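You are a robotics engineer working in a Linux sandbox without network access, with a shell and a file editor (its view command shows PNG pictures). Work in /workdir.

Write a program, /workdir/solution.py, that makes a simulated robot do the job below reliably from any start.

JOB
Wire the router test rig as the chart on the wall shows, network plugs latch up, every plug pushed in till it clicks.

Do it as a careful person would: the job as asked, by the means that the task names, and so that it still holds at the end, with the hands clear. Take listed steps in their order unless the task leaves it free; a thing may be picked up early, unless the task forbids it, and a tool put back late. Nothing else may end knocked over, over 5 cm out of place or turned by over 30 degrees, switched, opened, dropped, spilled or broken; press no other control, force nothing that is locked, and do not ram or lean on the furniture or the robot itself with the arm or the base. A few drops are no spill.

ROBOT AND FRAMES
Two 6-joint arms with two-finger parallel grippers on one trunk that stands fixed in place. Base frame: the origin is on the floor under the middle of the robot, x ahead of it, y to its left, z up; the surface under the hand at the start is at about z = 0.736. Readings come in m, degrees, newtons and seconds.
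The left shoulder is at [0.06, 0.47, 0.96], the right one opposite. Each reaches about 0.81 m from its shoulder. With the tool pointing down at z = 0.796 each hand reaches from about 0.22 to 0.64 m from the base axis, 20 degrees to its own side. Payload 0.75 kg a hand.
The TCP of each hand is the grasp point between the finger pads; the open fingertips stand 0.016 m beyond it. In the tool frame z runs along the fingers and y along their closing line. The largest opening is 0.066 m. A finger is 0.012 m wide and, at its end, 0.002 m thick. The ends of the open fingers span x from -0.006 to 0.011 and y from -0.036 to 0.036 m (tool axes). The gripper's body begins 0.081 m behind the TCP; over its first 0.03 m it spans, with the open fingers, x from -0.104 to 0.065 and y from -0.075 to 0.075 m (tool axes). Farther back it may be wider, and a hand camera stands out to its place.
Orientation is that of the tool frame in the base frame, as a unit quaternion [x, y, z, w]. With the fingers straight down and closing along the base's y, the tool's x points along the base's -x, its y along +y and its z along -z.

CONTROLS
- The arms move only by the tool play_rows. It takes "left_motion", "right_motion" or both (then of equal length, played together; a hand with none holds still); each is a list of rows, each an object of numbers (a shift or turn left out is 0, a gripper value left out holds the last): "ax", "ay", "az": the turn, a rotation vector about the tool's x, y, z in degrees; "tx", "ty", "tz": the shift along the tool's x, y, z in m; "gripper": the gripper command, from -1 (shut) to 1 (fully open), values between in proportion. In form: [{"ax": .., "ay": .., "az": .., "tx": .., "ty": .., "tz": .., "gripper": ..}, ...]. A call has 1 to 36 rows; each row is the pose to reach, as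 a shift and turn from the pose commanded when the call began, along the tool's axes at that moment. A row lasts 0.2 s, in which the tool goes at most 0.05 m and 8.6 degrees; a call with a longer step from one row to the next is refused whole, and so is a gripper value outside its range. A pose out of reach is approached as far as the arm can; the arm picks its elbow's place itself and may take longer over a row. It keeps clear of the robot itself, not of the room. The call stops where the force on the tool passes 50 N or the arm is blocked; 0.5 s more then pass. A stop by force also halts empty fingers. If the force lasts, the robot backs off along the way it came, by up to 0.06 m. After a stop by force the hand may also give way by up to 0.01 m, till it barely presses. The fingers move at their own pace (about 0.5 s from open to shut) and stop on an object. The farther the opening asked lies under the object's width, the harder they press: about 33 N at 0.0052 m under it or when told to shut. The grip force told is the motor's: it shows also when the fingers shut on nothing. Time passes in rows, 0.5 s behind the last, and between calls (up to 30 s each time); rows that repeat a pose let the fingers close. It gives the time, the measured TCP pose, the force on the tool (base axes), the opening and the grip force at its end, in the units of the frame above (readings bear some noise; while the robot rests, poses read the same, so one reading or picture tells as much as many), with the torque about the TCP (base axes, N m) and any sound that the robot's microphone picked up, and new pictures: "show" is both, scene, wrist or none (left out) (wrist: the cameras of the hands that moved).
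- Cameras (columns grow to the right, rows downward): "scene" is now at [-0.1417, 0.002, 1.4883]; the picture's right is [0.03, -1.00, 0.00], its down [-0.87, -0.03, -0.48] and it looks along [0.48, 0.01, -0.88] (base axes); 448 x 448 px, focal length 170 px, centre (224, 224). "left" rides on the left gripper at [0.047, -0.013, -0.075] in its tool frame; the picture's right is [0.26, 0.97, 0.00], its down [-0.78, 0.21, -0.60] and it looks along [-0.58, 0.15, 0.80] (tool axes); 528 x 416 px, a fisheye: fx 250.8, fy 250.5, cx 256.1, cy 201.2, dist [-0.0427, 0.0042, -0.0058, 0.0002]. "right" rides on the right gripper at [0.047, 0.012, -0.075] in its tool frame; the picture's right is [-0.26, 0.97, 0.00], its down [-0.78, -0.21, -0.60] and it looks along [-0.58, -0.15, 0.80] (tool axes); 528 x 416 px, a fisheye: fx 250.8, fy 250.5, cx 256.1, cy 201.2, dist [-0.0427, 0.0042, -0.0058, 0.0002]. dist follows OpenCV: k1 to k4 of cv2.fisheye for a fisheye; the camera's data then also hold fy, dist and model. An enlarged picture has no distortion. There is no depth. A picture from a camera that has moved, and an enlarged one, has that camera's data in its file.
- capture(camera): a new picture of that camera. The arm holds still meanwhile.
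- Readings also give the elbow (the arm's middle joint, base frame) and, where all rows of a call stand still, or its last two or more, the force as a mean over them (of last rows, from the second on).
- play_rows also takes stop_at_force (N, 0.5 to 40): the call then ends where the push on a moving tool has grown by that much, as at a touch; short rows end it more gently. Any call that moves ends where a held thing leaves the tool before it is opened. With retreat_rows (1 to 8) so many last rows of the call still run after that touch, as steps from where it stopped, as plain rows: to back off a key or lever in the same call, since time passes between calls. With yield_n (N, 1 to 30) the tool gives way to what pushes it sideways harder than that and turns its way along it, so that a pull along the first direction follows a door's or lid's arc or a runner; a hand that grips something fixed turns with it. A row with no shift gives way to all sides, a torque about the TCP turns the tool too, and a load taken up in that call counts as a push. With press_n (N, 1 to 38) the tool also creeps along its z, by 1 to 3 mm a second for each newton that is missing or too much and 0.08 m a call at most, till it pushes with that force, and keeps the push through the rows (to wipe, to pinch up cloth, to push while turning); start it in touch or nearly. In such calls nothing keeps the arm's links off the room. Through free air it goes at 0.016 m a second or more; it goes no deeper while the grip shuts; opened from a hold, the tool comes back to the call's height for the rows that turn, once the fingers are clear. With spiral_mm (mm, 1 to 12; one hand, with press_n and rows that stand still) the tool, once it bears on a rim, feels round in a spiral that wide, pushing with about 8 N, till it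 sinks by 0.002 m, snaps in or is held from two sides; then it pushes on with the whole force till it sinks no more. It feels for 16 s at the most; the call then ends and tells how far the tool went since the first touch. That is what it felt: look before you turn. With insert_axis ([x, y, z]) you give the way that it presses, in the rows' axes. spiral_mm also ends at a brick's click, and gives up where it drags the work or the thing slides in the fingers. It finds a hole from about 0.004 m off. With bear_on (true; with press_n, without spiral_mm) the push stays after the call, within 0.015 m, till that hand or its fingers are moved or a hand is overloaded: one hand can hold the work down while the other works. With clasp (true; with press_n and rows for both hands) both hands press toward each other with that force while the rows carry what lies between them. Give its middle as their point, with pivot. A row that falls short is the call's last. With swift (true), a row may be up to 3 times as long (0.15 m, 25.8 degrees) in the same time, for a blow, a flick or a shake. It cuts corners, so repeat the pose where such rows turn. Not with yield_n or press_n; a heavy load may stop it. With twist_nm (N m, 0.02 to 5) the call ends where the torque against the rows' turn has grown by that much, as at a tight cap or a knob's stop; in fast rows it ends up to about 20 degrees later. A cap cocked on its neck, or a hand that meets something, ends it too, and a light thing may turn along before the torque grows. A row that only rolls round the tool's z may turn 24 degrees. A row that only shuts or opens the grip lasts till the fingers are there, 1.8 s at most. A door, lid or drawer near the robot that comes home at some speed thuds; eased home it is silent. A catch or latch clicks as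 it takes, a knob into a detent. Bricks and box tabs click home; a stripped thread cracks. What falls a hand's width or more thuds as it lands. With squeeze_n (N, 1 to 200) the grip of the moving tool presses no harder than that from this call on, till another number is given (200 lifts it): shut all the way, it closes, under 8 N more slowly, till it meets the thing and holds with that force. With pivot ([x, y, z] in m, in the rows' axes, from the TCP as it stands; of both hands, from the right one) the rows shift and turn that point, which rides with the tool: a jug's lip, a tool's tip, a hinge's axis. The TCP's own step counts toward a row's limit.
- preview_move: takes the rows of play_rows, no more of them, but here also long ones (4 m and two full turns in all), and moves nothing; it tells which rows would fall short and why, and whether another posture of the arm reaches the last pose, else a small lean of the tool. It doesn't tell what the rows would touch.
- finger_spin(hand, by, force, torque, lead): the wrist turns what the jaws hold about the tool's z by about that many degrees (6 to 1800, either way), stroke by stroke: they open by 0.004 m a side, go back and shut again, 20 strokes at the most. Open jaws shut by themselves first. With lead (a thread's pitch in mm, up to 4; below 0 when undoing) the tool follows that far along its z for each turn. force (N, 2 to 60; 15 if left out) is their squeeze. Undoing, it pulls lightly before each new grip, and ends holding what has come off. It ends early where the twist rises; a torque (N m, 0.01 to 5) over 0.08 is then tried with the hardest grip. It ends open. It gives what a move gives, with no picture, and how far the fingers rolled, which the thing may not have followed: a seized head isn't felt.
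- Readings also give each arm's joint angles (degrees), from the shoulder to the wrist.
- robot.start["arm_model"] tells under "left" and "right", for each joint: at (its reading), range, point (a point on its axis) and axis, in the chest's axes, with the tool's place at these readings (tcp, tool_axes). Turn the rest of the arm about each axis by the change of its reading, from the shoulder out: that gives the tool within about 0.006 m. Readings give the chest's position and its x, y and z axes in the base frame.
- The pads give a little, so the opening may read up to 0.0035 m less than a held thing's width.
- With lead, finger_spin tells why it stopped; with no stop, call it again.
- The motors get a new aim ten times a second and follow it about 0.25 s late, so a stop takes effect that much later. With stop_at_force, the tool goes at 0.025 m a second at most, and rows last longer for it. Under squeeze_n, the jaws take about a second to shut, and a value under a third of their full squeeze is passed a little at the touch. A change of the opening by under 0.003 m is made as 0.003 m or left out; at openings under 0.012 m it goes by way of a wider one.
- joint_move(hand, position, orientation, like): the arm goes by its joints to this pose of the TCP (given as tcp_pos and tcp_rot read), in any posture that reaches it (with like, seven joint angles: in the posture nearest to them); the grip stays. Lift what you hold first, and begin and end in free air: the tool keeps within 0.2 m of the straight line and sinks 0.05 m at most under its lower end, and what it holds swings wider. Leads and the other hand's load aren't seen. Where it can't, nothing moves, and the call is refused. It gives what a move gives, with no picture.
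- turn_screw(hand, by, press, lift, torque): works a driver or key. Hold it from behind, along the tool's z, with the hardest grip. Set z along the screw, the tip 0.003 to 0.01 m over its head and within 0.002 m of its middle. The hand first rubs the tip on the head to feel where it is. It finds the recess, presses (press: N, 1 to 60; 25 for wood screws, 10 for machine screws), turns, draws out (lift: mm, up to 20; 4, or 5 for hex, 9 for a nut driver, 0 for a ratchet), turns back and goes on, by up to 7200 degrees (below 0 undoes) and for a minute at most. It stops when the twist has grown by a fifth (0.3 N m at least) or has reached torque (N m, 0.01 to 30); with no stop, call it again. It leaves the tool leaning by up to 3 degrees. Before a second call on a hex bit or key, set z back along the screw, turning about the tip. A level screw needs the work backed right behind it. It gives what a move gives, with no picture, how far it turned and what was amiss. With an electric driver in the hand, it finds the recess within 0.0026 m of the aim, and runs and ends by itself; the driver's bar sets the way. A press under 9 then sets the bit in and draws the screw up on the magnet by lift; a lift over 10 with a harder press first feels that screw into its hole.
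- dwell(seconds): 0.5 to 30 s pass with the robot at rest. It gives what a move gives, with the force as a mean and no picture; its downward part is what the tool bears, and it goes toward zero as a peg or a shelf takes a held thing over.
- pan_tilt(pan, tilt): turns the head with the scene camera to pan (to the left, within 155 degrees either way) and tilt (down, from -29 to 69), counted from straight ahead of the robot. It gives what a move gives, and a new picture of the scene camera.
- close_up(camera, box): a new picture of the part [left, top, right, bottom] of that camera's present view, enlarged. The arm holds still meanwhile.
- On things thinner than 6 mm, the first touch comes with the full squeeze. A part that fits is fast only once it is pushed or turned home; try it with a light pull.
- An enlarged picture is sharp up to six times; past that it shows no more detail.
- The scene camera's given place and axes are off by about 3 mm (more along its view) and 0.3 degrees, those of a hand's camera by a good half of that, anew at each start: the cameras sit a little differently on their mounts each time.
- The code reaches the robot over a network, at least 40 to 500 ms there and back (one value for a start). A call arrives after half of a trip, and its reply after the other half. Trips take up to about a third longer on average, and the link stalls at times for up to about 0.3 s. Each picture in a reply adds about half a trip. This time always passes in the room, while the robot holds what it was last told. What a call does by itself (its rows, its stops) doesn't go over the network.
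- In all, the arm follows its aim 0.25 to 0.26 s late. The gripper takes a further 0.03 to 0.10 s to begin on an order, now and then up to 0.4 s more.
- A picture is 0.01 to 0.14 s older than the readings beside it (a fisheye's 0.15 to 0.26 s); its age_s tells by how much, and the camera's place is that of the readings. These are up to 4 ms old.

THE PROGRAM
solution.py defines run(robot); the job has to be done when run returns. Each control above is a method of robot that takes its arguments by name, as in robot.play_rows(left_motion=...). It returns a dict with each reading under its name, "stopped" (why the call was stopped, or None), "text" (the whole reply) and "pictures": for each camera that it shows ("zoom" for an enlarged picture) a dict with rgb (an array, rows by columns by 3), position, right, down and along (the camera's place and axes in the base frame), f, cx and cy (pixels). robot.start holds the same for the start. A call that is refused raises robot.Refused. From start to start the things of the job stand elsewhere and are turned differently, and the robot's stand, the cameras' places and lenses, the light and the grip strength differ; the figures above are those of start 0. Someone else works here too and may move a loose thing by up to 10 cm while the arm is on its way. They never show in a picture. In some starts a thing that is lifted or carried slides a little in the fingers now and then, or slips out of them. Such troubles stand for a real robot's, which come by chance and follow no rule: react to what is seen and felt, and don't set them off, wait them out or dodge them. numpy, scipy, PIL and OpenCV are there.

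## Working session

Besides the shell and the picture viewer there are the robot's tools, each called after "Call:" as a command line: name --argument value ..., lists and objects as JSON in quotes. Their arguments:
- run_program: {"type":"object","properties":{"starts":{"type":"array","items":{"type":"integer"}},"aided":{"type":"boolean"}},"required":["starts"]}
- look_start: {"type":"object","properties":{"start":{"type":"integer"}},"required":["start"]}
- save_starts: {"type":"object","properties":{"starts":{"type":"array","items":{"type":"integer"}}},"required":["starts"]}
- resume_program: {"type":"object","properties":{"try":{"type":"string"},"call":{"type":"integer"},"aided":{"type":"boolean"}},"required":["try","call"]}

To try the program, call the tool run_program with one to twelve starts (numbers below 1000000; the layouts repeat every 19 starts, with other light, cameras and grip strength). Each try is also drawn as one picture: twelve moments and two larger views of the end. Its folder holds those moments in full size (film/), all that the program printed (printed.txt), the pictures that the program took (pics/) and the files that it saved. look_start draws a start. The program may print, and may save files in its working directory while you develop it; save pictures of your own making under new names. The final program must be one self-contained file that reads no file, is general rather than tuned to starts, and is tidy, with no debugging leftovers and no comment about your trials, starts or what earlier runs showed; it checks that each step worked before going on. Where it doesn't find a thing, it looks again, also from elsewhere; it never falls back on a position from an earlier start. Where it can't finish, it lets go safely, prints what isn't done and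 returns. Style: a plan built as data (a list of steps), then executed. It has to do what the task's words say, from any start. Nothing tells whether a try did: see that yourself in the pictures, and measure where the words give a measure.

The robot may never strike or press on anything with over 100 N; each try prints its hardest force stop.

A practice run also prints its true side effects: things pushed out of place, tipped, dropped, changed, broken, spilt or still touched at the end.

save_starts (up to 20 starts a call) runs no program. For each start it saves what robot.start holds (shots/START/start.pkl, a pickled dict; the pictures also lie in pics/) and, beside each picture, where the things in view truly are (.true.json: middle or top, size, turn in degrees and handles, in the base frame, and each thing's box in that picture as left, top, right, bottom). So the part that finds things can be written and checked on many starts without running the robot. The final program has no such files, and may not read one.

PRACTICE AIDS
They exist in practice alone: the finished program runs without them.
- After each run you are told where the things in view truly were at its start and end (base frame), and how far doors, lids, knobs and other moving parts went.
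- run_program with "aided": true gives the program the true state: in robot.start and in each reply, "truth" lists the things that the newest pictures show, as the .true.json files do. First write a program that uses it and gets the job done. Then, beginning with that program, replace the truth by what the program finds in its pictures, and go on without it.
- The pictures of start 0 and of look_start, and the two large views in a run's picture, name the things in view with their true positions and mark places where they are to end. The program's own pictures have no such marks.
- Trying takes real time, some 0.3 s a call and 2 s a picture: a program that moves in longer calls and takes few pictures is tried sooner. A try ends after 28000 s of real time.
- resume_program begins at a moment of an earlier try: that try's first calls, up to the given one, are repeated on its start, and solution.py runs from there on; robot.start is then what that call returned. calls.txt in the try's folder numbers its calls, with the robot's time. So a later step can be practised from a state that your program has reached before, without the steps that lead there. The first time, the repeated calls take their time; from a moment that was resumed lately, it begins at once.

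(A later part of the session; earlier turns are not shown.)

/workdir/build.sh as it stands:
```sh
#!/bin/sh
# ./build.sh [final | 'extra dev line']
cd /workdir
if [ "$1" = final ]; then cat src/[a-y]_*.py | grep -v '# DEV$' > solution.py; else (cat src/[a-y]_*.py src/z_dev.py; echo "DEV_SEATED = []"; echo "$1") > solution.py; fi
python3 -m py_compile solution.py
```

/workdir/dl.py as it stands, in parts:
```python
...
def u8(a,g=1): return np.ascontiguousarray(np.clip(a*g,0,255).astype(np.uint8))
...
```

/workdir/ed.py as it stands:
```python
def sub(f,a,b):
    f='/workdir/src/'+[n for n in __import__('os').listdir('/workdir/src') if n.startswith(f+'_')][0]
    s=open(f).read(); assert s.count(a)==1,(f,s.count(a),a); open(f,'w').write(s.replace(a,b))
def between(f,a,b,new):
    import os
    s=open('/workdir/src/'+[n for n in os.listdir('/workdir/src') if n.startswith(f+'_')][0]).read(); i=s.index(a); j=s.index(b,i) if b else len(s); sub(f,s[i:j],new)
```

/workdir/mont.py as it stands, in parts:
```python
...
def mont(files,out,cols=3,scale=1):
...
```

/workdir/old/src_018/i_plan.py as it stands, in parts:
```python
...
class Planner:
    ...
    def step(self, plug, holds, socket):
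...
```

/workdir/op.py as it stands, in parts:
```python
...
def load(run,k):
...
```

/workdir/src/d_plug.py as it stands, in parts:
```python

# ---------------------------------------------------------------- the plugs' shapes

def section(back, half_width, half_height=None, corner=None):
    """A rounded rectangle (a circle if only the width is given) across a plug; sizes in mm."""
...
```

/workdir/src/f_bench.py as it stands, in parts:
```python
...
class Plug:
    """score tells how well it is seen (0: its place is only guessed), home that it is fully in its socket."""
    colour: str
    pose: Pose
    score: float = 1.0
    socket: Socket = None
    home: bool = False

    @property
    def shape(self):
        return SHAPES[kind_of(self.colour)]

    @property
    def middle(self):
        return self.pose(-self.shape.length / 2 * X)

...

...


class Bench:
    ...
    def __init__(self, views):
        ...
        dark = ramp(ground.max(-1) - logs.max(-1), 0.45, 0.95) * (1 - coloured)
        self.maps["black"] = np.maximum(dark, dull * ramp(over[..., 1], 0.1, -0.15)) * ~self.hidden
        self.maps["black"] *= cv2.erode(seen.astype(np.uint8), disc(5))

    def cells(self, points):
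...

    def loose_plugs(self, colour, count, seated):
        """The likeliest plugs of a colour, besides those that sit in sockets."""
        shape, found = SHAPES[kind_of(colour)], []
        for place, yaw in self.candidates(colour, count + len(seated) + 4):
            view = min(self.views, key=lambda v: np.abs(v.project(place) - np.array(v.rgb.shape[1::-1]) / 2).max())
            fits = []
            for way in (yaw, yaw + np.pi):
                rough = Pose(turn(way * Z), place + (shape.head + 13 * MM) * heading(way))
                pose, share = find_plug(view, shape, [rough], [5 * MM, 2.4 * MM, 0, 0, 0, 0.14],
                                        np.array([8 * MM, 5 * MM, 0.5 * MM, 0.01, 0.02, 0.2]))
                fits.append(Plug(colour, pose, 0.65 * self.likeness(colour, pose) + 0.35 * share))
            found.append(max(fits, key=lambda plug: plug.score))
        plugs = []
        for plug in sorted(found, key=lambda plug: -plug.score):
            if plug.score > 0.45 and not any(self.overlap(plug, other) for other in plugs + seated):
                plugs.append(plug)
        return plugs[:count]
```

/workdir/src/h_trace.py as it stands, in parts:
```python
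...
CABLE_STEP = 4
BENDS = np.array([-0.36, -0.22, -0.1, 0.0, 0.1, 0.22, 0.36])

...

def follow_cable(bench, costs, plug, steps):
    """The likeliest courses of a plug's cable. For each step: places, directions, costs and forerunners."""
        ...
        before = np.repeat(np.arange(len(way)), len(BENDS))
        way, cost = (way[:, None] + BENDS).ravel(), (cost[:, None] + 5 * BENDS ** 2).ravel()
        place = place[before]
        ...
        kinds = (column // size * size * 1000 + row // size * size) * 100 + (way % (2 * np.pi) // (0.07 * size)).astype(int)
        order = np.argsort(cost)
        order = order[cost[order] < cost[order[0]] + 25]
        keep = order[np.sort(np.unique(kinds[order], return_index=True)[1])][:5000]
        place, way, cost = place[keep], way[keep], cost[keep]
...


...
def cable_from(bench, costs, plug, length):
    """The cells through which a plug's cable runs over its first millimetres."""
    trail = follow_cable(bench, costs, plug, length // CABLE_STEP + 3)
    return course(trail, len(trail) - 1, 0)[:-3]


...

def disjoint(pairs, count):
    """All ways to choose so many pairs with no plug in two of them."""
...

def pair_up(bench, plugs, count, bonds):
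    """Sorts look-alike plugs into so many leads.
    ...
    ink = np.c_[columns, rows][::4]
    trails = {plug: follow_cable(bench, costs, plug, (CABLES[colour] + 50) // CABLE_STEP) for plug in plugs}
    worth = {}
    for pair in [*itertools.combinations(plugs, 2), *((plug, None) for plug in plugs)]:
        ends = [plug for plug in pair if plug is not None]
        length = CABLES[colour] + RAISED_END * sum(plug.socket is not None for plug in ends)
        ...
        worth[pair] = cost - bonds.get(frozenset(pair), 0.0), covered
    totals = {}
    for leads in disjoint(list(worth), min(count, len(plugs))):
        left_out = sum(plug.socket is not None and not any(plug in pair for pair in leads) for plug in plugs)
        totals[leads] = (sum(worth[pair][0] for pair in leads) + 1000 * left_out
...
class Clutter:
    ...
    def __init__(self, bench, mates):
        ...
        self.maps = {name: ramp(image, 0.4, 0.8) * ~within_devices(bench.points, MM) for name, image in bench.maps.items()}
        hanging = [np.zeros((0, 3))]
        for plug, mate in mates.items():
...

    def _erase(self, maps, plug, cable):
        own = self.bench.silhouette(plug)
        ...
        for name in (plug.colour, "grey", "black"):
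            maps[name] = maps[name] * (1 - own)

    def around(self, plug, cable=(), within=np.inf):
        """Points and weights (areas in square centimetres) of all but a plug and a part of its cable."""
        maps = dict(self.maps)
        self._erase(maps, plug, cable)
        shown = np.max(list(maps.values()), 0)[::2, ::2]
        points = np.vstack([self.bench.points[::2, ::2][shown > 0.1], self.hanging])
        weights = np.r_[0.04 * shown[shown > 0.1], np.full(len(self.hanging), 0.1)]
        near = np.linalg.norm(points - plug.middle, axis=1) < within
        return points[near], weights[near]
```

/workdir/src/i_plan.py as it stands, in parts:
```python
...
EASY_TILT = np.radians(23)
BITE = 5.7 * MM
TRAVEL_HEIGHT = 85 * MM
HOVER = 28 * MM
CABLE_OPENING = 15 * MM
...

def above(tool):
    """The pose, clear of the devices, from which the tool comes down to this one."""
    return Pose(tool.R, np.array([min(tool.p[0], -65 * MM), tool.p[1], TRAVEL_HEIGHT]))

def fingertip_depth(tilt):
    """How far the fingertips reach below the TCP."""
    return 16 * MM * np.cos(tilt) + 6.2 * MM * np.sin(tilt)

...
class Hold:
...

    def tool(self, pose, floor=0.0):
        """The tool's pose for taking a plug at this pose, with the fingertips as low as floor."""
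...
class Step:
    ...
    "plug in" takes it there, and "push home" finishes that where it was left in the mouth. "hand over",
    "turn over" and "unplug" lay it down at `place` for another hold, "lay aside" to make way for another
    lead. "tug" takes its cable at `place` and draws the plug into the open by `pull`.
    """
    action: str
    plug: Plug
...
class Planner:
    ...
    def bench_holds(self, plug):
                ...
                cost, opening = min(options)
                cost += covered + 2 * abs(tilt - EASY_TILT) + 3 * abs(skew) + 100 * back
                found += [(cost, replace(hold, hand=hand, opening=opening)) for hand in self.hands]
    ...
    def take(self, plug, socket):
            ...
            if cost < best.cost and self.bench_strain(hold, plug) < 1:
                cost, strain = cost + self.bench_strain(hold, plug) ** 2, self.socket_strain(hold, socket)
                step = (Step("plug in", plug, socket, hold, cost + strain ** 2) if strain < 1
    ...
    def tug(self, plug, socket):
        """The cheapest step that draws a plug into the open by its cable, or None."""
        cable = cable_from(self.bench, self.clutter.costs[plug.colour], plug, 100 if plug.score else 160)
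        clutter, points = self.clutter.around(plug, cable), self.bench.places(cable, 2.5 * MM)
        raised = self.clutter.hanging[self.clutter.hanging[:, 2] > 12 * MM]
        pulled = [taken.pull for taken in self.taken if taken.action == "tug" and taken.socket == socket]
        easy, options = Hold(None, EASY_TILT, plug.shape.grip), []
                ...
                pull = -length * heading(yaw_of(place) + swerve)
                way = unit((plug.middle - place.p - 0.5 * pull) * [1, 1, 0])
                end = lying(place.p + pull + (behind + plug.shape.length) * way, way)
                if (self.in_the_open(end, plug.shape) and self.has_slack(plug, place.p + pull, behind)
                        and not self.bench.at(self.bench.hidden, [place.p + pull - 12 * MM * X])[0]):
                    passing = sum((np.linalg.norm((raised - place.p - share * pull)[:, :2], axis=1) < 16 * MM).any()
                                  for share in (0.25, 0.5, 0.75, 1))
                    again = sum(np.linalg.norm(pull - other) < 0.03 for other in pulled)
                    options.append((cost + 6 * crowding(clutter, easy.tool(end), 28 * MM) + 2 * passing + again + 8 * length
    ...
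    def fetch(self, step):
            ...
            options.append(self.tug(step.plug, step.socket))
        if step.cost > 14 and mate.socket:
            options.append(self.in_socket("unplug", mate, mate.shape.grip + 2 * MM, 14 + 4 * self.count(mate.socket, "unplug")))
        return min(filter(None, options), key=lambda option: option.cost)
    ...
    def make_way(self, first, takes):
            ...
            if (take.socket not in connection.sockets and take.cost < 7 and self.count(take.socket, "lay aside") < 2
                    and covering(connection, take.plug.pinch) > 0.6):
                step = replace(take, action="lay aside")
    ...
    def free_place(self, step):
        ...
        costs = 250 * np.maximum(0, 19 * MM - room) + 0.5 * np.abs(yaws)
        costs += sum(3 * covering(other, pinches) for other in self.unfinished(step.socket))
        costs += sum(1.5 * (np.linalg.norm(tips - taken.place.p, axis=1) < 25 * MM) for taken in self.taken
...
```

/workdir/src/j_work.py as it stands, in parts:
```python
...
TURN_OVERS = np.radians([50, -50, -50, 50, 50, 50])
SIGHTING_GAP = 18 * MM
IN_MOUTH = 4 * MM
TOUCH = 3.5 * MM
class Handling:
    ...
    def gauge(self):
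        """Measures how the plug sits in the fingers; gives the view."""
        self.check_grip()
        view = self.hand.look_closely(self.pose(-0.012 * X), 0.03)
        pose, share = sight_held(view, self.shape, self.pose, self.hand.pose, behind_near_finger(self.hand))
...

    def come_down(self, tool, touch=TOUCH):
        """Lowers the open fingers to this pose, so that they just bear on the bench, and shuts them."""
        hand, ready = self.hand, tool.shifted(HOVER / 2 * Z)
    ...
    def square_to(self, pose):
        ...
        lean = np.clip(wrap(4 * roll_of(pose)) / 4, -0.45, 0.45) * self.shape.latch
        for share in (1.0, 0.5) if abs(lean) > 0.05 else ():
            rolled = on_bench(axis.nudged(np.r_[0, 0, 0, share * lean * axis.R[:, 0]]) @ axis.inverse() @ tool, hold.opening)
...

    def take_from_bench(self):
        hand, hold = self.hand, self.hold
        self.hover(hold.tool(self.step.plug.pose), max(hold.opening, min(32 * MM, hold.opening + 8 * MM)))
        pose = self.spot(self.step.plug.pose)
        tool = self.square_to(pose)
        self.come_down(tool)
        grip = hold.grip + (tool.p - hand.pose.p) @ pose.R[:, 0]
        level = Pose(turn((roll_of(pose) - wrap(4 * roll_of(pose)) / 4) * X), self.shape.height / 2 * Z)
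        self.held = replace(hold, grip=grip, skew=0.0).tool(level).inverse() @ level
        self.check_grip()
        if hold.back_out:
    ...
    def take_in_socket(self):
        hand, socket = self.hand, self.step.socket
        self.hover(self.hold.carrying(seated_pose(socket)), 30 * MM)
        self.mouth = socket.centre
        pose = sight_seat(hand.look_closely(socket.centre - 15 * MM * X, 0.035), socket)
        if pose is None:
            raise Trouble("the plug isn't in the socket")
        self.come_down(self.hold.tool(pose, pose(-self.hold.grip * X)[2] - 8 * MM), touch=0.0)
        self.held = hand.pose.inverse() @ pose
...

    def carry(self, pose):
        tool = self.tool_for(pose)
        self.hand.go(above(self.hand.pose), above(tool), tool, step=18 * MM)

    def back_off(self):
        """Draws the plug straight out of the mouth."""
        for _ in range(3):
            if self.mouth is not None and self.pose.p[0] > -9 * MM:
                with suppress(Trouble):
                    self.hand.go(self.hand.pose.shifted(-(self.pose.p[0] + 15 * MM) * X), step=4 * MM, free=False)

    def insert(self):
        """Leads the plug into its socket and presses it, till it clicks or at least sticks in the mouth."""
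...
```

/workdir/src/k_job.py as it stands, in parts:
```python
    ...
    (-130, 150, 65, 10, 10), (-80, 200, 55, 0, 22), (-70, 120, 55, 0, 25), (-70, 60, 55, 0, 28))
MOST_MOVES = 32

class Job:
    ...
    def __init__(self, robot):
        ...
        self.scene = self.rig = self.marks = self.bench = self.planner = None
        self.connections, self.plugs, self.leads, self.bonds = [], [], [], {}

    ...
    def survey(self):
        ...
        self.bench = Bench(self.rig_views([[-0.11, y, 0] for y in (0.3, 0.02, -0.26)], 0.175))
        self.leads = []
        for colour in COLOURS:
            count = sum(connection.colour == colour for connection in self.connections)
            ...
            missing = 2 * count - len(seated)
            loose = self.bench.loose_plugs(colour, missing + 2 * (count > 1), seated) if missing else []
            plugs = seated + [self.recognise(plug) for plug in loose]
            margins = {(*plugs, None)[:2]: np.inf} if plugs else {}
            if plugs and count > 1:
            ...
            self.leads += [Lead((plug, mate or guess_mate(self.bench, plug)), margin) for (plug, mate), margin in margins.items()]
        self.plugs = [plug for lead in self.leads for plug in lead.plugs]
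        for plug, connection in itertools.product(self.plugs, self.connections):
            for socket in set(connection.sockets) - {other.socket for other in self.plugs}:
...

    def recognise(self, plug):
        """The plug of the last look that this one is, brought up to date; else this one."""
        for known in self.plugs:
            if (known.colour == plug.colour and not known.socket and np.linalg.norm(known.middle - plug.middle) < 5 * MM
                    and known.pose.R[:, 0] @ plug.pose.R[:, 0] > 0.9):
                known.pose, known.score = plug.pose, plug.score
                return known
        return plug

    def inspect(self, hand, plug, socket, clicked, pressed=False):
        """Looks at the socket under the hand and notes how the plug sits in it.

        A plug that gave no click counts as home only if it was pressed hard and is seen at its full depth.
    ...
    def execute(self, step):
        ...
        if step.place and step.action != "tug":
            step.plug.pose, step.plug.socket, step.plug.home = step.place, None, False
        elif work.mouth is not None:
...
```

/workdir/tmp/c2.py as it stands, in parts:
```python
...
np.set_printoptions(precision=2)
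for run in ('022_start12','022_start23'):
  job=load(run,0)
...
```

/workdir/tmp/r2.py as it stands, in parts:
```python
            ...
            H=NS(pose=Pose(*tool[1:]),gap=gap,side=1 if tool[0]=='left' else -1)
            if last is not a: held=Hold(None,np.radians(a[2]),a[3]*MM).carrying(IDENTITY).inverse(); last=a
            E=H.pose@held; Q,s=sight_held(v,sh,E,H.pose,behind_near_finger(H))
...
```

View /workdir/tmp/a.png

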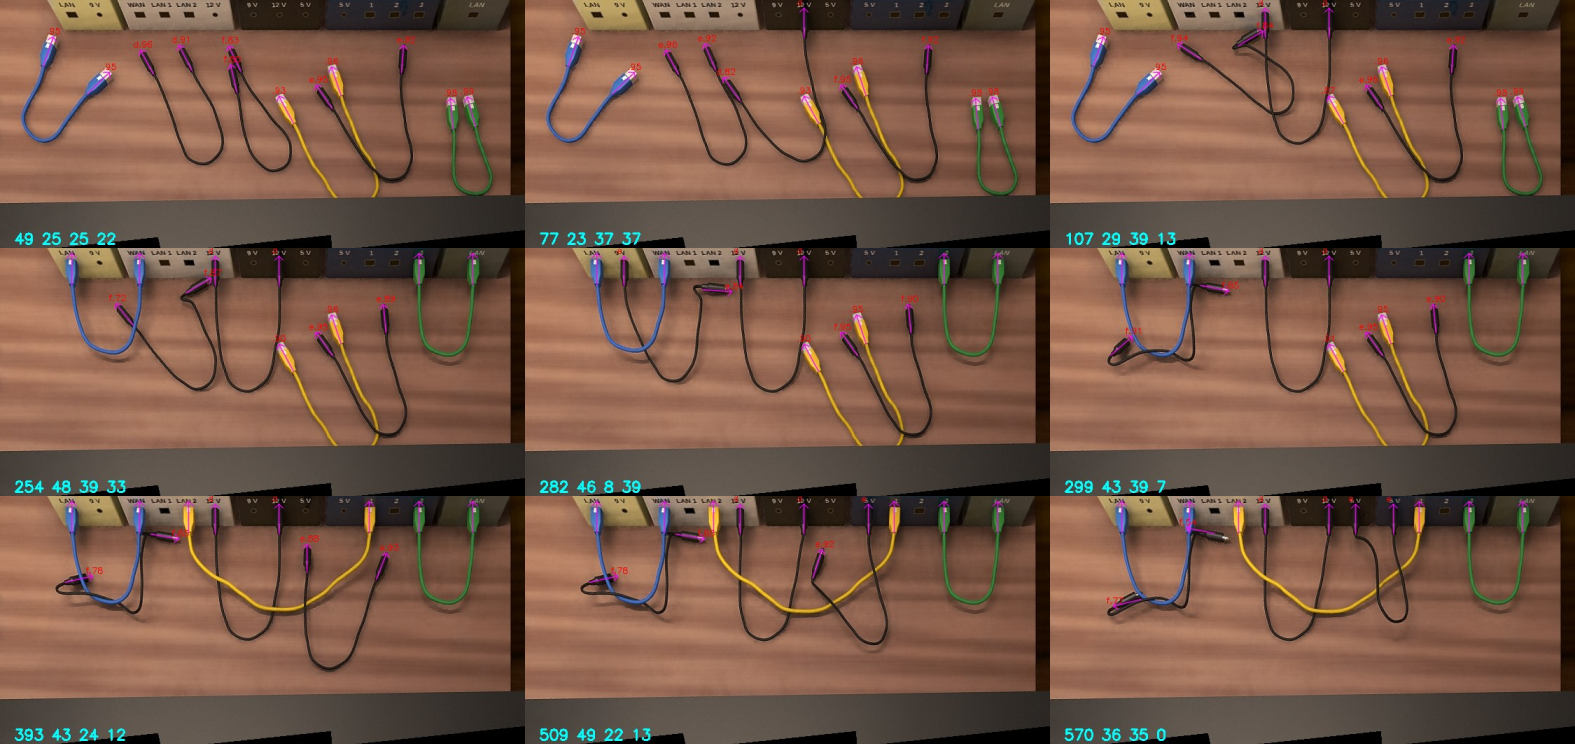

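```bash
cd /workdir && cat > tmp/p3.py <<'EOF'
import sys; sys.path.insert(0,'/workdir')
from op import *
job=load(sys.argv[1],int(sys.argv[2])); job.survey(); P=job.planner; plan=P.plan(job.bench,job.leads)
for p in P.holds:
    if p.colour=='black':
        t=P.tug(p,SOCKETS[6]); k=P.take(p,SOCKETS[6]); print(fmt(p.pose),round(float(p.score),2),k.action,round(k.cost,1),t and (round(t.cost,1),fmt(t.place),t.pull*1000))
EOF
python3 tmp/p3.py 022_start11 9; python3 op.py 022_start11 9 1
```

```text
[-23.5 104.4   5.5] [-93.7   0.1  -0. ] 0.66 plug in 50.0 None
[-81.4 -51.7   5. ] [34.9  1.  -0. ] 0.95 hand over 3.4 (np.float64(7.3), '[-123.4  -82.2    2.5] [28.2  0.   0. ]', array([-30.,   1.,  -0.]))
[ -41.3 -147.6    4.9] [4.8 1.3 0.1] 0.9 hand over 3.1 (np.float64(4.2), '[ -92.3 -152.7    2.5] [5.1 0.  0. ]', array([-29.9,  -2.7,  -0. ]))
9 time 7.7 2.2 [51, 12, 39]
   unplug black 1 left 18 0 24 24 False 6.5 [  9. 249.  28.] [0. 0. 0.] 0.72
   plug in yellow 10 right 25 0 25 24 False 7.1 [-56.3 -73.    5.7] [18.4  0.4 -0.5] 0.96
   plug in yellow 4 left 25 0 28 21 True 9.8 [-98.8   1.9   5.5] [29.   0.9 -0.4] 0.91
   plug in black 8 right 25 0 22 18 False 15.9 [-81.4 -51.7   5. ] [34.9  1.  -0. ] 0.95
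1 time 9.8 3.1 [35, 39, 39]
   plug in black 5 left 25 0 22 25 False -5.5 [-71.4 116.    4.9] [35.1  1.5  0.1] 0.82
   plug in black 8 right 25 0 22 18 False 3.9 [-82.2 -51.4   5.1] [34.5  0.8 -0. ] 0.94
   plug in black 9 right 25 0 22 25 False 4.1 [ -24.7 -176.2    4.9] [-4.3  1.4 -0. ] 0.92
   plug in green 12 right 25 0 28 28 False 4.4 [-101.6 -243.4    5.6] [ 4.7  0.7 -0.4] 0.98
```

View /workdir/tmp/a.png

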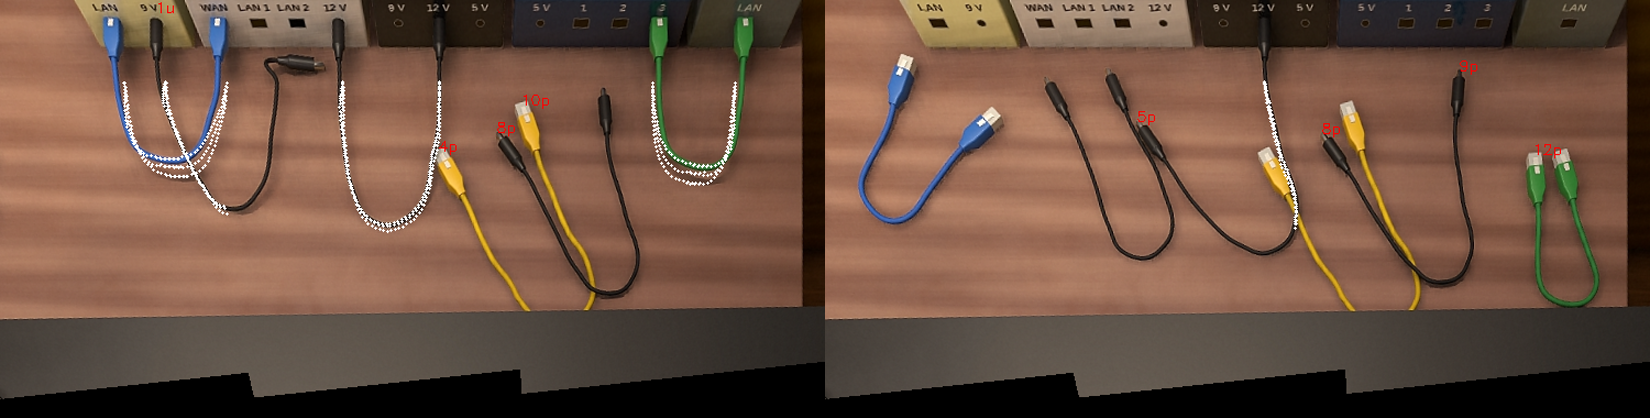

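```bash
cd /workdir && cat > tmp/p4.py <<'EOF'
import sys; sys.path.insert(0,'/workdir')
from op import *
ims=[]
for run,k,x,y in [('022_start11',9,-23,125),('022_start11',21,-120,310),('022_start11',21,-20,160),('022_start12',6,-100,80),('022_start11',14,-90,290),('022_start12',10,-35,90),('022_start11',2,-5,105),('022_start11',10,-100,290)]:
    job=load(run,k); B=Bench(job.rig_views()); c=B.cells(np.array([x*MM,y*MM,0.005])).astype(int); shape=SHAPES['power']
    pts=grid([x*MM,y*MM,0.004],-Y,-X,(0.08,0.08),0.4*MM); a=u8(mosaic(B.views,pts)[0],1.3); b=u8(np.dstack([B.at(B.maps['black'],pts)]*3),255); t=[]
    for place,yaw in B.candidates('black',12):
        if np.linalg.norm(place[:2]-[x*MM,y*MM])>0.03: continue
        view = min(B.views, key=lambda v: np.abs(v.project(place) - np.array(v.rgb.shape[1::-1]) / 2).max())
        for way,col in ((yaw,(255,0,0)), (yaw + np.pi,(0,200,0))):
            rough = Pose(turn(way * Z), place + (shape.head + 13 * MM) * heading(way))
            pose, share = find_plug(view, shape, [rough], [5 * MM, 2.4 * MM, 0, 0, 0, 0.14], np.array([8 * MM, 5 * MM, 0.5 * MM, 0.01, 0.02, 0.2]))
            f=lambda p: (int(100-(p[1]-y*MM)/0.0004),int(100-(p[0]-x*MM)/0.0004))
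            cv2.arrowedLine(b,f(pose(-0.0415*X)),f(pose.p),col,1,cv2.LINE_AA); t.append(1); cv2.putText(b,f'{B.likeness("black",pose):.2f} {share:.2f}',(2,14*len(t)),0,0.45,col,1)
    ims+=[a,b]
mont(ims,'tmp/a.png',8,1)
EOF
python3 tmp/p4.py
```

```text
(no output)
```

View /workdir/tmp/a.png

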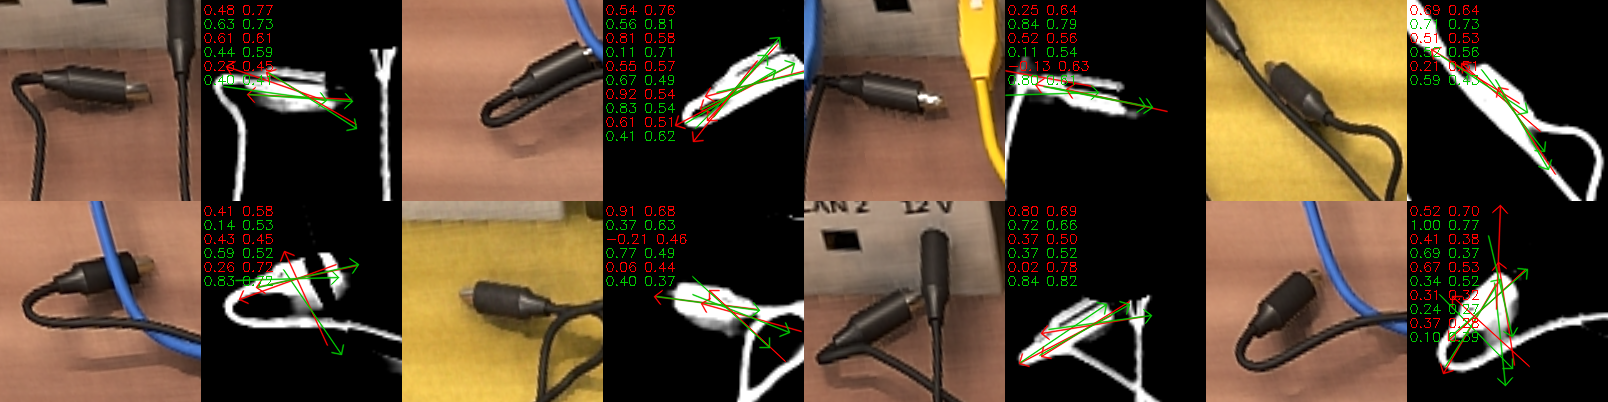

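```bash
cd /workdir && cat > tmp/ed3.py <<'EOF'
import sys; sys.path.insert(0,'/workdir')
from ed import sub, between
# ---- bench
sub('f','''    """score tells how well it is seen (0: its place is only guessed), home that it is fully in its socket."""
''','''    """score tells how well it is seen (0: its place is only guessed), home that it is fully in its socket.

    glance is its pose as the head camera has it. looks and misses count how often a hand's camera has
    found it there, and how often not.
    """
''')
sub('f','''    home: bool = False

''','''    home: bool = False
    glance: Pose = None
    looks: int = 0
    misses: int = 0

    def lay(self, pose):
        self.pose, self.glance, self.socket, self.home, self.looks, self.misses = pose, pose, None, False, 0, 0

''')
sub('f','''        self.maps["black"] = np.maximum(dark, dull * ramp(over[..., 1], 0.1, -0.15)) * ~self.hidden
        self.maps["black"] *= cv2.erode(seen.astype(np.uint8), disc(5))
''','''        black = np.maximum(dark, dull * ramp(over[..., 1], 0.1, -0.15))
        gleams = np.minimum(dull, cv2.morphologyEx(black, cv2.MORPH_CLOSE, disc(7)))
        self.maps["black"] = np.maximum(black, gleams) * ~self.hidden * cv2.erode(seen.astype(np.uint8), disc(5))
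''')
between('f','    def loose_plugs(',None,'''    def loose_plugs(self, colour, count, seated):
        """The likeliest plugs of a colour besides those in sockets, and then rival readings of the doubtful ones."""
        shape, found = SHAPES[kind_of(colour)], []
        for place, yaw in self.candidates(colour, count + len(seated) + 4):
            view = min(self.views, key=lambda v: np.abs(v.project(place) - np.array(v.rgb.shape[1::-1]) / 2).max())
            for way in (yaw, yaw + np.pi):
                rough = Pose(turn(way * Z), place + (shape.head + 13 * MM) * heading(way))
                pose, share = find_plug(view, shape, [rough], [5 * MM, 2.4 * MM, 0, 0, 0, 0.14],
                                        np.array([8 * MM, 5 * MM, 0.5 * MM, 0.01, 0.02, 0.2]))
                found.append(Plug(colour, pose, 0.65 * self.likeness(colour, pose) + 0.35 * share, glance=pose))
        plugs, rivals = [], []
        for plug in sorted(found, key=lambda plug: -plug.score):
            better = [other for other in plugs + rivals if self.overlap(plug, other)]
            if plug.score < 0.45 or any(self.overlap(plug, other) for other in seated):
                continue
            if not better and len(plugs) < count:
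                plugs.append(plug)
            elif better and all(0.6 < plug.score > other.score - 0.18 and plug.pose.R[:, 0] @ other.pose.R[:, 0] < 0.9 for other in better):
                rivals.append(plug)
        return plugs, rivals[:3]
''')
# ---- trace
sub('h','BENDS = np.array([-0.36, -0.22, -0.1, 0.0, 0.1, 0.22, 0.36])','BENDS = np.array([-0.95, -0.6, -0.36, -0.22, -0.1, 0.0, 0.1, 0.22, 0.36, 0.6, 0.95])')
sub('h','5 * BENDS ** 2','np.minimum(5 * BENDS ** 2, 3.2 * np.abs(BENDS))')
between('h','def disjoint(','def pair_up','''def disjoint(pairs, count, rivals):
    """All ways to choose so many pairs with no plug, nor a rival reading of it, in two of them."""
    if count == 0:
        yield ()
        return
    for index, pair in enumerate(pairs):
        used = {rival for plug in pair for rival in rivals.get(plug, ())}
        rest = [other for other in pairs[index + 1:] if not used & set(other)]
        yield from ((pair, *more) for more in disjoint(rest, count - 1, rivals))


''')
sub('h','''    worth = {}
    for pair in [*itertools.combinations(plugs, 2), *((plug, None) for plug in plugs)]:
''','''    rivals, worth = {plug: {other for other in plugs if bench.overlap(plug, other)} for plug in plugs}, {}
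    for pair in [(plug, other) for plug, other in itertools.combinations([*plugs, None], 2) if other not in rivals[plug]]:
''')
sub('h','''    totals = {}
    for leads in disjoint(list(worth), min(count, len(plugs))):
''','''    totals = {}
    for leads in next(filter(None, (list(disjoint(list(worth), most, rivals)) for most in range(count, 0, -1)))):
''')
between('h','        hanging = [np.zeros((0, 3))]','    def _erase','''        hanging, self.cables = [np.zeros((0, 3))], {}
        for plug, mate in mates.items():
            cable = cable_from(bench, self.costs[plug.colour], plug, CABLES[plug.colour] // 2 + 16 * bool(plug.socket and mate.socket))
            if plug.socket:
                self._erase(self.maps, plug, cable)
                along = CABLE_STEP * MM * np.arange(1, len(cable) + 1)
                for slope, floor in SAGS[kind_of(plug.colour)]:
                    hanging.append(bench.places(cable, np.maximum(SOCKET_HEIGHT - slope * along, floor * MM)))
            else:
                self.cables[plug] = cable
        self.hanging = np.vstack(hanging)
        bodies = [plug.pose(-np.linspace(0, plug.shape.length, 6)[:, None] * X) for plug in mates if plug.socket]
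        self.raised = KDTree(np.vstack([self.hanging[self.hanging[:, 2] > 12 * MM], *bodies])[:, :2])

    def from_raised(self, points):
        """How far these points lie from all that is up in the air, seen from above."""
        return self.raised.query(np.asarray(points)[..., :2])[0]

''')
sub('h','''            maps[name] = maps[name] * (1 - own)
''','''            maps[name] = maps[name] * (1 - own)
        return own
''')
sub('h','''        self._erase(maps, plug, cable)
        shown = np.max(list(maps.values()), 0)[::2, ::2]
        points = np.vstack([self.bench.points[::2, ::2][shown > 0.1], self.hanging])
        weights = np.r_[0.04 * shown[shown > 0.1], np.full(len(self.hanging), 0.1)]
''','''        erased = cv2.dilate(self._erase(maps, plug, cable), disc(5))
        shown = np.max(list(maps.values()), 0)[::2, ::2]
        others = [course[len(cable) + 8:] if other is plug else course for other, course in self.cables.items() if other.score]
        alongside = self.bench.places(np.vstack([np.zeros((0, 2)), *others]), self.bench.LEVEL)
        alongside = alongside[self.bench.at(erased, alongside) > 0]
        points = np.vstack([self.bench.points[::2, ::2][shown > 0.1], self.hanging, alongside])
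        weights = np.r_[0.04 * shown[shown > 0.1], np.full(len(self.hanging), 0.1), np.full(len(alongside), 0.25)]
''')
# ---- holds
sub('i','6.2 * MM * np.sin(tilt)','6.2 * MM * abs(np.sin(tilt))')
sub('i','''def above(tool):''','''def above(tool, height=TRAVEL_HEIGHT):''')
sub('i','tool.p[1], TRAVEL_HEIGHT]','tool.p[1], height]')
between('i','    def tool(self, pose, floor','\n\n# ------','''    def tool(self, pose, bite=DEEP_BITE):
        """The tool's pose for taking a plug at this pose. The fingertips reach so far below its axis, or to the bench."""
        yaw, tilt, pinch = yaw_of(pose) + self.skew, self.tilt - pitch_of(pose), pose(-self.grip * X)
        floor, depth = max(0.0, pinch[2] - bite), fingertip_depth(tilt)
        place = pinch * [1, 1, 0] - (depth - BITE) * np.tan(tilt) * heading(yaw)
        return Pose(tool_axes(yaw, tilt), place + (floor + depth) * Z)

    def carrying(self, pose):
        """The tool's pose when the plug in its fingers has this pose."""
        return replace(self, skew=0.0).tool(pose, BITE)
''')
sub('i','BITE = 5.7 * MM\n','BITE = 5.7 * MM\nDEEP_BITE = 8.5 * MM\n')
sub('i','3 * abs(skew) + 100 * back','3 * abs(skew) + back * (100 + 1200 * abs(skew))')
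sub('i','''        cable = cable_from(self.bench, self.clutter.costs[plug.colour], plug, 100 if plug.score else 160)
''','''        cable = self.clutter.cables[plug]
''')
sub('i','''        raised = self.clutter.hanging[self.clutter.hanging[:, 2] > 12 * MM]
''','')
sub('i','''                    passing = sum((np.linalg.norm((raised - place.p - share * pull)[:, :2], axis=1) < 16 * MM).any()
                                  for share in (0.25, 0.5, 0.75, 1))
''','''                    passing = (self.clutter.from_raised(np.linspace(place.p, place.p + pull, 5)[1:]) < 16 * MM).sum()
''')
sub('i','''mate.shape.grip + 2 * MM, 14 + 4 * self.count(mate.socket, "unplug")))''','''mate.shape.grip + 2 * MM, 17 + 4 * self.count(mate.socket, "unplug")))''')
sub('i','if step.cost > 14 and mate.socket','if step.cost > 17 and mate.socket')
sub('i','''                cost, strain = cost + self.bench_strain(hold, plug) ** 2, self''','''                cost, strain = cost + 3 * plug.misses + self.bench_strain(hold, plug) ** 2, self''')
sub('i','''                    and covering(connection, take.plug.pinch) > 0.6):''','''                    and take.plug.score > 0.8 and covering(connection, take.plug.pinch) > 0.6):''')
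sub('i','''        costs += sum(3 * covering(other''','''        costs += 3 * (self.clutter.from_raised(tips - np.linspace(0.05, 0.09, 4)[:, None, None] * ways).min(0) < 10 * MM)
        costs += sum(3 * covering(other''')
sub('i','''    "turn over" and "unplug" lay it down at `place` for another hold, "lay aside" to make way for another
    lead. "tug" takes its cable at `place` and draws the plug into the open by `pull`.
''','''    "turn over" and "unplug" lay it down at `place` for another hold, "lay aside" to make way for another
    lead. "tug" takes its cable at `place` and draws the plug into the open by `pull`. A step that only
    finds out how the plug truly lies ends as a "look".
''')
# ---- work
between('j','    def take_from_bench(self):','        self.check_grip()\n        if hold.back_out','''    def take_from_bench(self):
        hand, hold = self.hand, self.hold
        self.hover(hold.tool(self.step.plug.pose), max(hold.opening, min(32 * MM, hold.opening + 8 * MM)))
        pose = self.spot()
        tool = self.square_to(pose)
        self.come_down(tool, TOUCH * (self.step.plug.pinch[2] < DEEP_BITE + 2 * MM))
        grip = hold.grip + (tool.p - hand.pose.p) @ heading(yaw_of(pose))
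        level = Pose(turn((roll_of(pose) - wrap(4 * roll_of(pose)) / 4) * X), max(self.shape.height / 2, self.step.plug.pinch[2]) * Z)
        self.held = replace(hold, grip=grip, skew=0.0).tool(level).inverse() @ level
''')
sub('j','''        self.come_down(self.hold.tool(pose, pose(-self.hold.grip * X)[2] - 8 * MM), touch=0.0)''','''        self.come_down(self.hold.tool(pose), 0.0)''')
sub('j','''        self.come_down(tool)
        if not 0.5''','''        self.come_down(tool, TOUCH)
        if not 0.5''')
sub('j','''    def come_down(self, tool, touch=TOUCH):
        """Lowers the open fingers to this pose, so that they just bear on the bench, and shuts them."""''','''    def come_down(self, tool, touch):
        """Lowers the open fingers to this pose, and by touch more so that they bear on the bench; shuts them."""''')
sub('j','if abs(lean) > 0.05 else ()','if abs(lean) > 0.05 and axis.p[2] < 13 * MM else ()')
between('j','    def carry(self','    def back_off','''    def carry(self, pose):
        """Takes the plug to this pose, no higher than need be, so that its cable stirs little."""
        start, end = self.hand.pose, self.tool_for(pose)
        for height in CARRYING_HEIGHTS:
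            path = [above(start, height), above(end, height), end]
            tools = [between(a, b, share) for a, b in zip([start, *path], path[:2]) for share in np.linspace(0, 1, 12)]
            crossing = self.planner.clutter.from_raised([tool([16 * MM * Z, self.held.p]) for tool in tools]).min() < 26 * MM
            if (height > 60 * MM or not crossing) and all(clearance(tool(gripper_points(self.shape.width))) > 10 * MM for tool in tools[12:]):
                break
        self.hand.go(*path, step=15 * MM)

''')
sub('j','SIGHTING_GAP = 18 * MM\n','CARRYING_HEIGHTS = (45 * MM, 68 * MM, TRAVEL_HEIGHT)\nSIGHTING_GAP = 18 * MM\n')
sub('j','''        hand, socket = self.hand, self.step.socket
        self.carry(IDENTITY''','''        hand, socket = self.hand, self.step.socket
        if abs(self.held.R[1, 0]) > 0.13:
            raise Trouble("the plug sits askew in the fingers")
        self.carry(IDENTITY''')
# ---- job
sub('k','''            loose = self.bench.loose_plugs(colour, missing + 2 * (count > 1), seated) if missing else []
            plugs = seated + [self.recognise(plug) for plug in loose]
''','''            loose, rivals = self.bench.loose_plugs(colour, missing + 2 * (count > 1), seated) if missing else ([], [])
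            plugs = list(dict.fromkeys(seated + [self.recognise(plug) for plug in loose + rivals * (count > 1)]))
            sighted += plugs
''')
sub('k','''        self.leads = []
        for colour in COLOURS:''','''        self.leads, sighted = [], []
        for colour in COLOURS:''')
sub('k','''        self.plugs = [plug for lead in self.leads for plug in lead.plugs]
''','''        self.plugs, self.sighted = [plug for lead in self.leads for plug in lead.plugs], sighted
''')
sub('k','''        self.connections, self.plugs, self.leads, self.bonds = [], [], [], {}''','''        self.connections, self.sighted, self.plugs, self.leads, self.bonds = [], [], [], [], {}''')
between('k','    def recognise(','    def inspect','''    def recognise(self, plug):
        """The plug of the last look that this one is, with what was seen of it from close by; else this one."""
        for known in self.sighted:
            if (known.colour == plug.colour and known.glance and not known.socket and known.glance.R[:, 0] @ plug.pose.R[:, 0] > 0.95
                    and np.linalg.norm(replace(known, pose=known.glance).middle - plug.middle) < 5 * MM):
                if not known.looks:
                    known.pose = known.glance = plug.pose
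                known.score = max(plug.score, 0.9 * bool(known.looks)) * 0.75 ** known.misses
                return known
        return plug

''')
sub('k','''            step.plug.pose, step.plug.socket, step.plug.home = step.place, None, False''','''            step.plug.lay(step.place)''')
sub('k','MOST_MOVES = 32','MOST_MOVES = 36')
EOF
python3 tmp/ed3.py; grep -n "carrying(IDENTITY)" src/*.py tmp/r2.py; sed -i 's/\.carrying(IDENTITY)\.inverse()/.carrying(IDENTITY.shifted(Z)).shifted(-Z).inverse()/' tmp/r2.py tmp/e4.py;  python3 op.py 022_start11 9 1 21 14; cp tmp/a.png tmp/b.png; python3 op.py 022_start12 6 10; python3 -c "
from PIL import Image
a,b=Image.open('tmp/b.png'),Image.open('tmp/a.png'); c=Image.new('RGB',(a.width,a.height+b.height)); c.paste(a,(0,0)); c.paste(b,(0,a.height)); c.save('tmp/a.png')"
```

```text
tmp/r2.py:21:            if last is not a: held=Hold(None,np.radians(a[2]),a[3]*MM).carrying(IDENTITY).inverse(); last=a
9 time 12.8 6.3 [62, 13, 25]
   tug black 6 left 12 0 0 15 False -3.1 [-20.9 105.3   5.4] [-97.4   0.4   0. ] 0.9
   plug in yellow 10 right 25 0 25 24 False 7.1 [-56.3 -73.    5.7] [18.4  0.4 -0.5] 0.96
   plug in yellow 4 left 25 0 28 21 True 9.8 [-98.8   1.9   5.5] [29.   0.9 -0.4] 0.91
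   plug in black 8 right 25 0 22 18 False 15.9 [-81.4 -51.7   5. ] [34.9  1.  -0. ] 0.99
1 time 13.5 7.5 [24, 25, 25]
   tug black 5 left 12 0 0 15 False -1.8 [-71.4 116.    4.9] [35.1  1.5  0.1] 0.87
   plug in black 8 right 25 0 22 18 False 3.9 [-82.2 -51.4   5.1] [34.5  0.8 -0. ] 0.98
   plug in black 9 right 25 0 22 25 False 4.1 [ -24.7 -176.2    4.9] [-4.3  1.4 -0. ] 0.98
   plug in green 12 right 25 0 28 28 False 4.4 [-101.6 -243.4    5.6] [ 4.7  0.7 -0.4] 0.98
21 time 10.3 5.6 [50, 51, 3]
   plug in black 1 left 25 0 22 25 False 3.9 [-127.9  317.6    5.5] [116.8  -0.1   0. ] 0.71
14 time 10.5 6.8 [58, 25, 8]
   plug in black 9 right 25 0 22 25 False 0.4 [ -41.8 -151.9    5. ] [-20.6   1.3  -0. ] 0.98
   plug in black 8 left 25 0 22 25 False 0.5 [-29.2 -38.9   5.2] [-1.   0.6  0. ] 0.89
   tug black 1 left 12 0 0 15 False 6.6 [-75.2 266.9   5.6] [-76.8  -0.3  -0. ] 0.79
6 time 12.8 7.2 [5, 6, 26]
   tug black 5 left 12 0 0 15 False 2.3 [-85.4  98.1   5.5] [49.1 -0.  -0. ] 0.67
   plug in black 1 left 25 0 22 25 False 2.5 [-75.2 164.7   4.8] [35.6  1.6  0. ] 0.99
   plug in black 6 left 25 0 22 25 False 2.5 [-49.2 130.6   4.9] [36.   1.5 -0.1] 0.97
   plug in black 8 right 25 0 26 18 False 6.3 [-34.  -72.4   4.9] [18.2  1.4 -0. ] 0.94
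10 time 12.9 6.2 [3, 3, 26]
   plug in black 5 left 18 0 22 21 False 0.8 [-33.4 109.3   5.4] [83.2  0.2 -0. ] 0.83
   plug in yellow 10 right 25 0 30 21 False 4.9 [-39.2 -63.3   6. ] [-4.9 -0.1 -0. ] 0.97
   plug in yellow 4 left 25 0 30 21 False 7.9 [-32.8 -45.6   5.8] [-10.6   0.3   0.4] 0.94
   plug in black 8 right 25 0 26 18 False 18.3 [-34.  -72.4   4.9] [18.2  1.4 -0. ] 0.94
```

View /workdir/tmp/a.png

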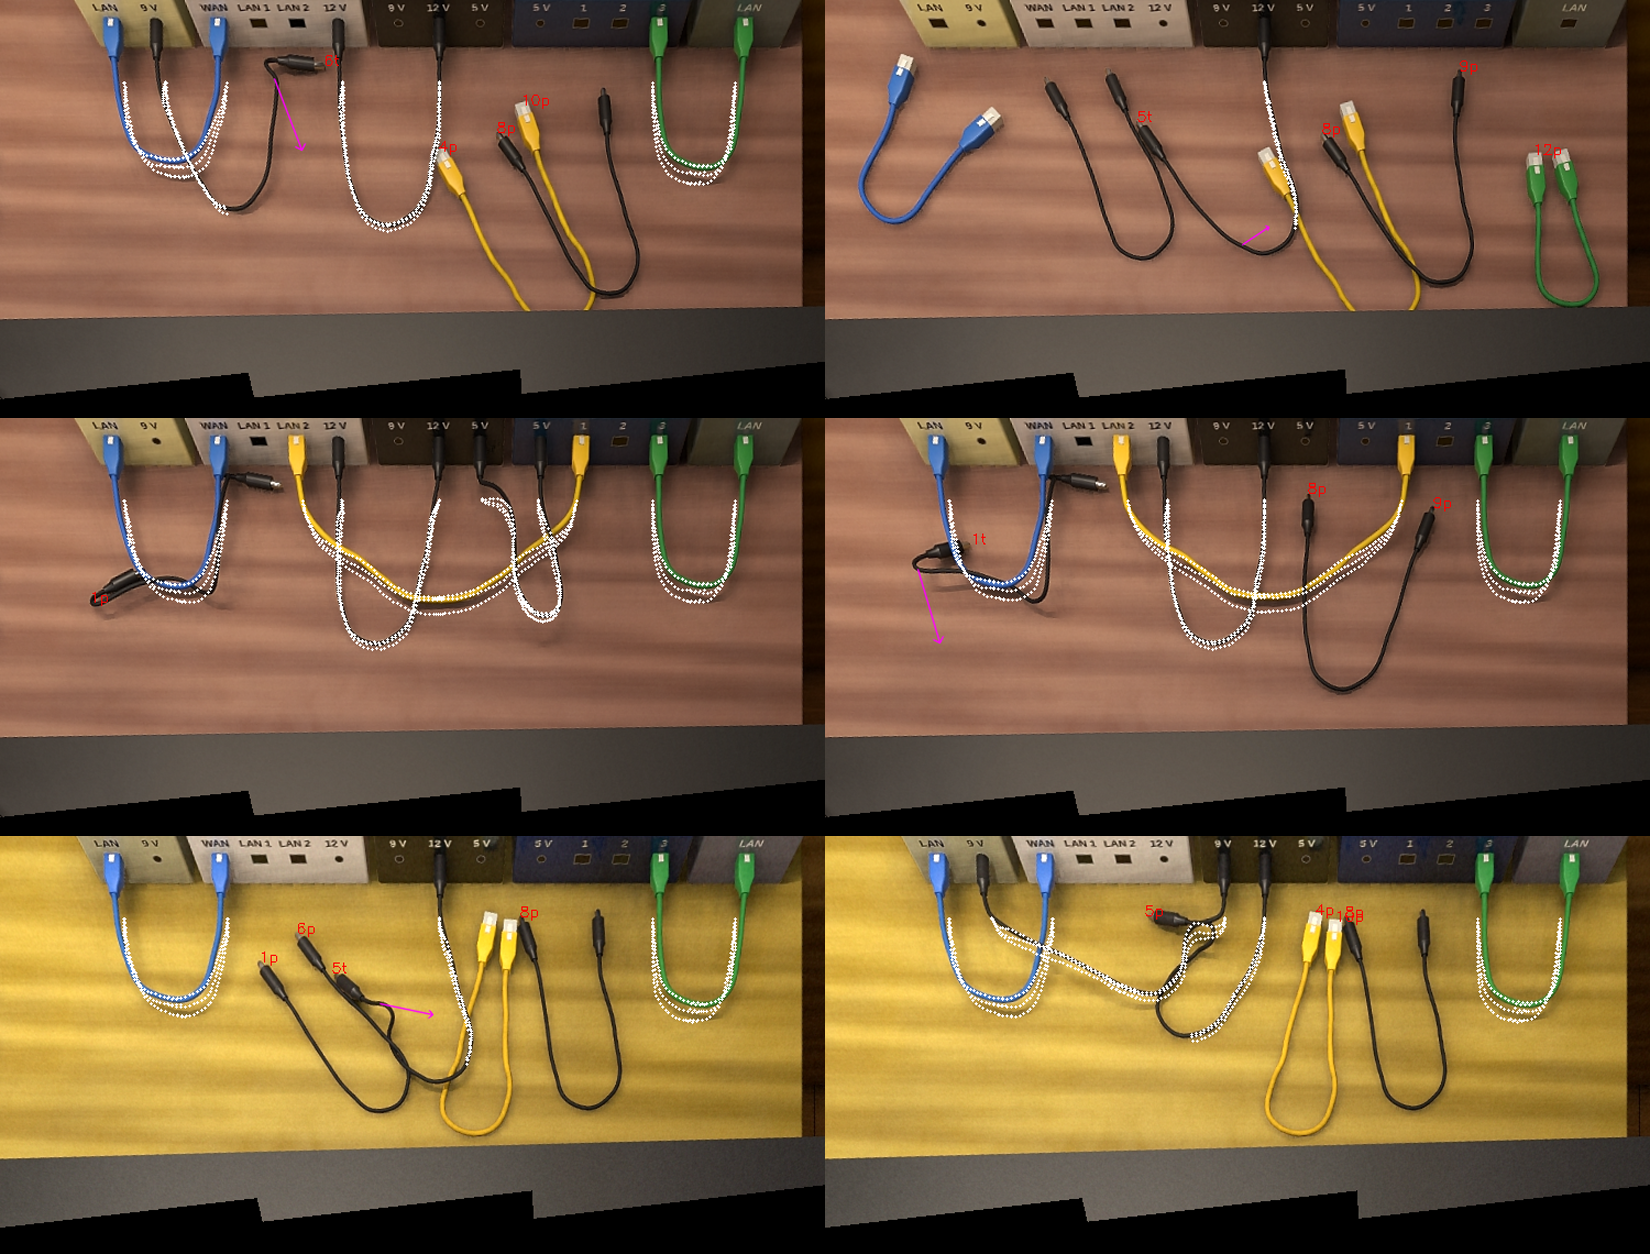

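```bash
cd /workdir && cat > tmp/ed3.py <<'EOF'
import sys; sys.path.insert(0,'/workdir')
from ed import sub, between
sub('i','''                way = unit((plug.middle - place.p - 0.5 * pull) * [1, 1, 0])
                end = lying(place.p + pull + (behind + plug.shape.length) * way, way)
                if (self.in_the_open(end, plug.shape) and''','''                way = unit((plug.middle - place.p - 0.5 * pull) * [1, 1, 0])
                end = lying(place.p + pull + (behind + plug.shape.length) * way, way)
                if (np.linalg.norm(plug.collar - place.p - pull) > behind + 18 * MM and self.in_the_open(end, plug.shape)
                        and''')
sub('h','def follow_cable(bench, costs, plug, steps):','def follow_cable(bench, costs, plug, steps, count):')
sub('h','[1])][:5000]','[1])][:count]')
sub('h','length // CABLE_STEP + 3)','length // CABLE_STEP + 3, 600)')
sub('h','(CABLES[colour] + 50) // CABLE_STEP)','(CABLES[colour] + 50) // CABLE_STEP, 4000)')
sub('h','''        order = np.argsort(cost)
        order = order[cost[order] < cost[order[0]] + 25]
''','''        order = np.argsort(cost)[:4 * count]
''')
EOF
python3 tmp/ed3.py; cat > tmp/p5.py <<'EOF'
import sys; sys.path.insert(0,'/workdir')
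from op import *
import cProfile,pstats
job=load('022_start12',6)
def f(): job.survey(); job.planner.plan(job.bench,job.leads); print([round(l.margin) for l in job.leads if l.margin<1e9])
cProfile.run('f()','tmp/prof'); pstats.Stats('tmp/prof').sort_stats('cumtime').print_stats('src',16)
EOF
python3 tmp/p5.py | cut -c1-130 | grep -v '^$'
```

```text
[5, 6, 25]
Mon Jan  4 09:50:24 2027    tmp/prof
         2598886 function calls (2585818 primitive calls) in 12.196 seconds
   Ordered by: cumulative time
   List reduced from 402 to 157 due to restriction <'src'>
   List reduced from 157 to 16 due to restriction <16>
   ncalls  tottime  percall  cumtime  percall filename:lineno(function)
        1    0.002    0.002    9.305    9.305 /workdir/src/k_job.py:100(survey)
        1    0.008    0.008    5.673    5.673 /workdir/src/h_trace.py:92(pair_up)
       20    3.221    0.161    5.271    0.264 /workdir/src/h_trace.py:24(follow_cable)
        2    0.002    0.001    3.191    1.595 /workdir/src/f_bench.py:179(loose_plugs)
       36    0.007    0.000    2.929    0.081 /workdir/src/d_plug.py:157(find_plug)
        1    0.000    0.000    2.904    2.904 /workdir/src/i_plan.py:347(plan)
      144    0.001    0.000    2.101    0.015 /workdir/src/d_plug.py:172(<genexpr>)
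      108    0.125    0.001    2.100    0.019 /workdir/src/d_plug.py:125(fit_plug)
        4    0.000    0.000    1.400    0.350 /workdir/src/i_plan.py:285(assign)
       44    0.005    0.000    1.398    0.032 /workdir/src/i_plan.py:218(take)
      239    0.010    0.000    1.347    0.006 /workdir/src/e_hand.py:83(strain)
      331    0.003    0.000    0.944    0.003 /workdir/src/e_hand.py:70(joints_for)
        7    0.010    0.001    0.907    0.130 /workdir/src/i_plan.py:196(bench_holds)
    18252    0.101    0.000    0.893    0.000 /workdir/src/d_plug.py:143(misses)
     1274    0.002    0.000    0.810    0.001 /workdir/src/i_plan.py:158(bench_strain)
       97    0.000    0.000    0.765    0.008 /workdir/src/h_trace.py:107(<genexpr>)
```

```bash
cd /workdir
./build.sh
```

```text
(no output)
```

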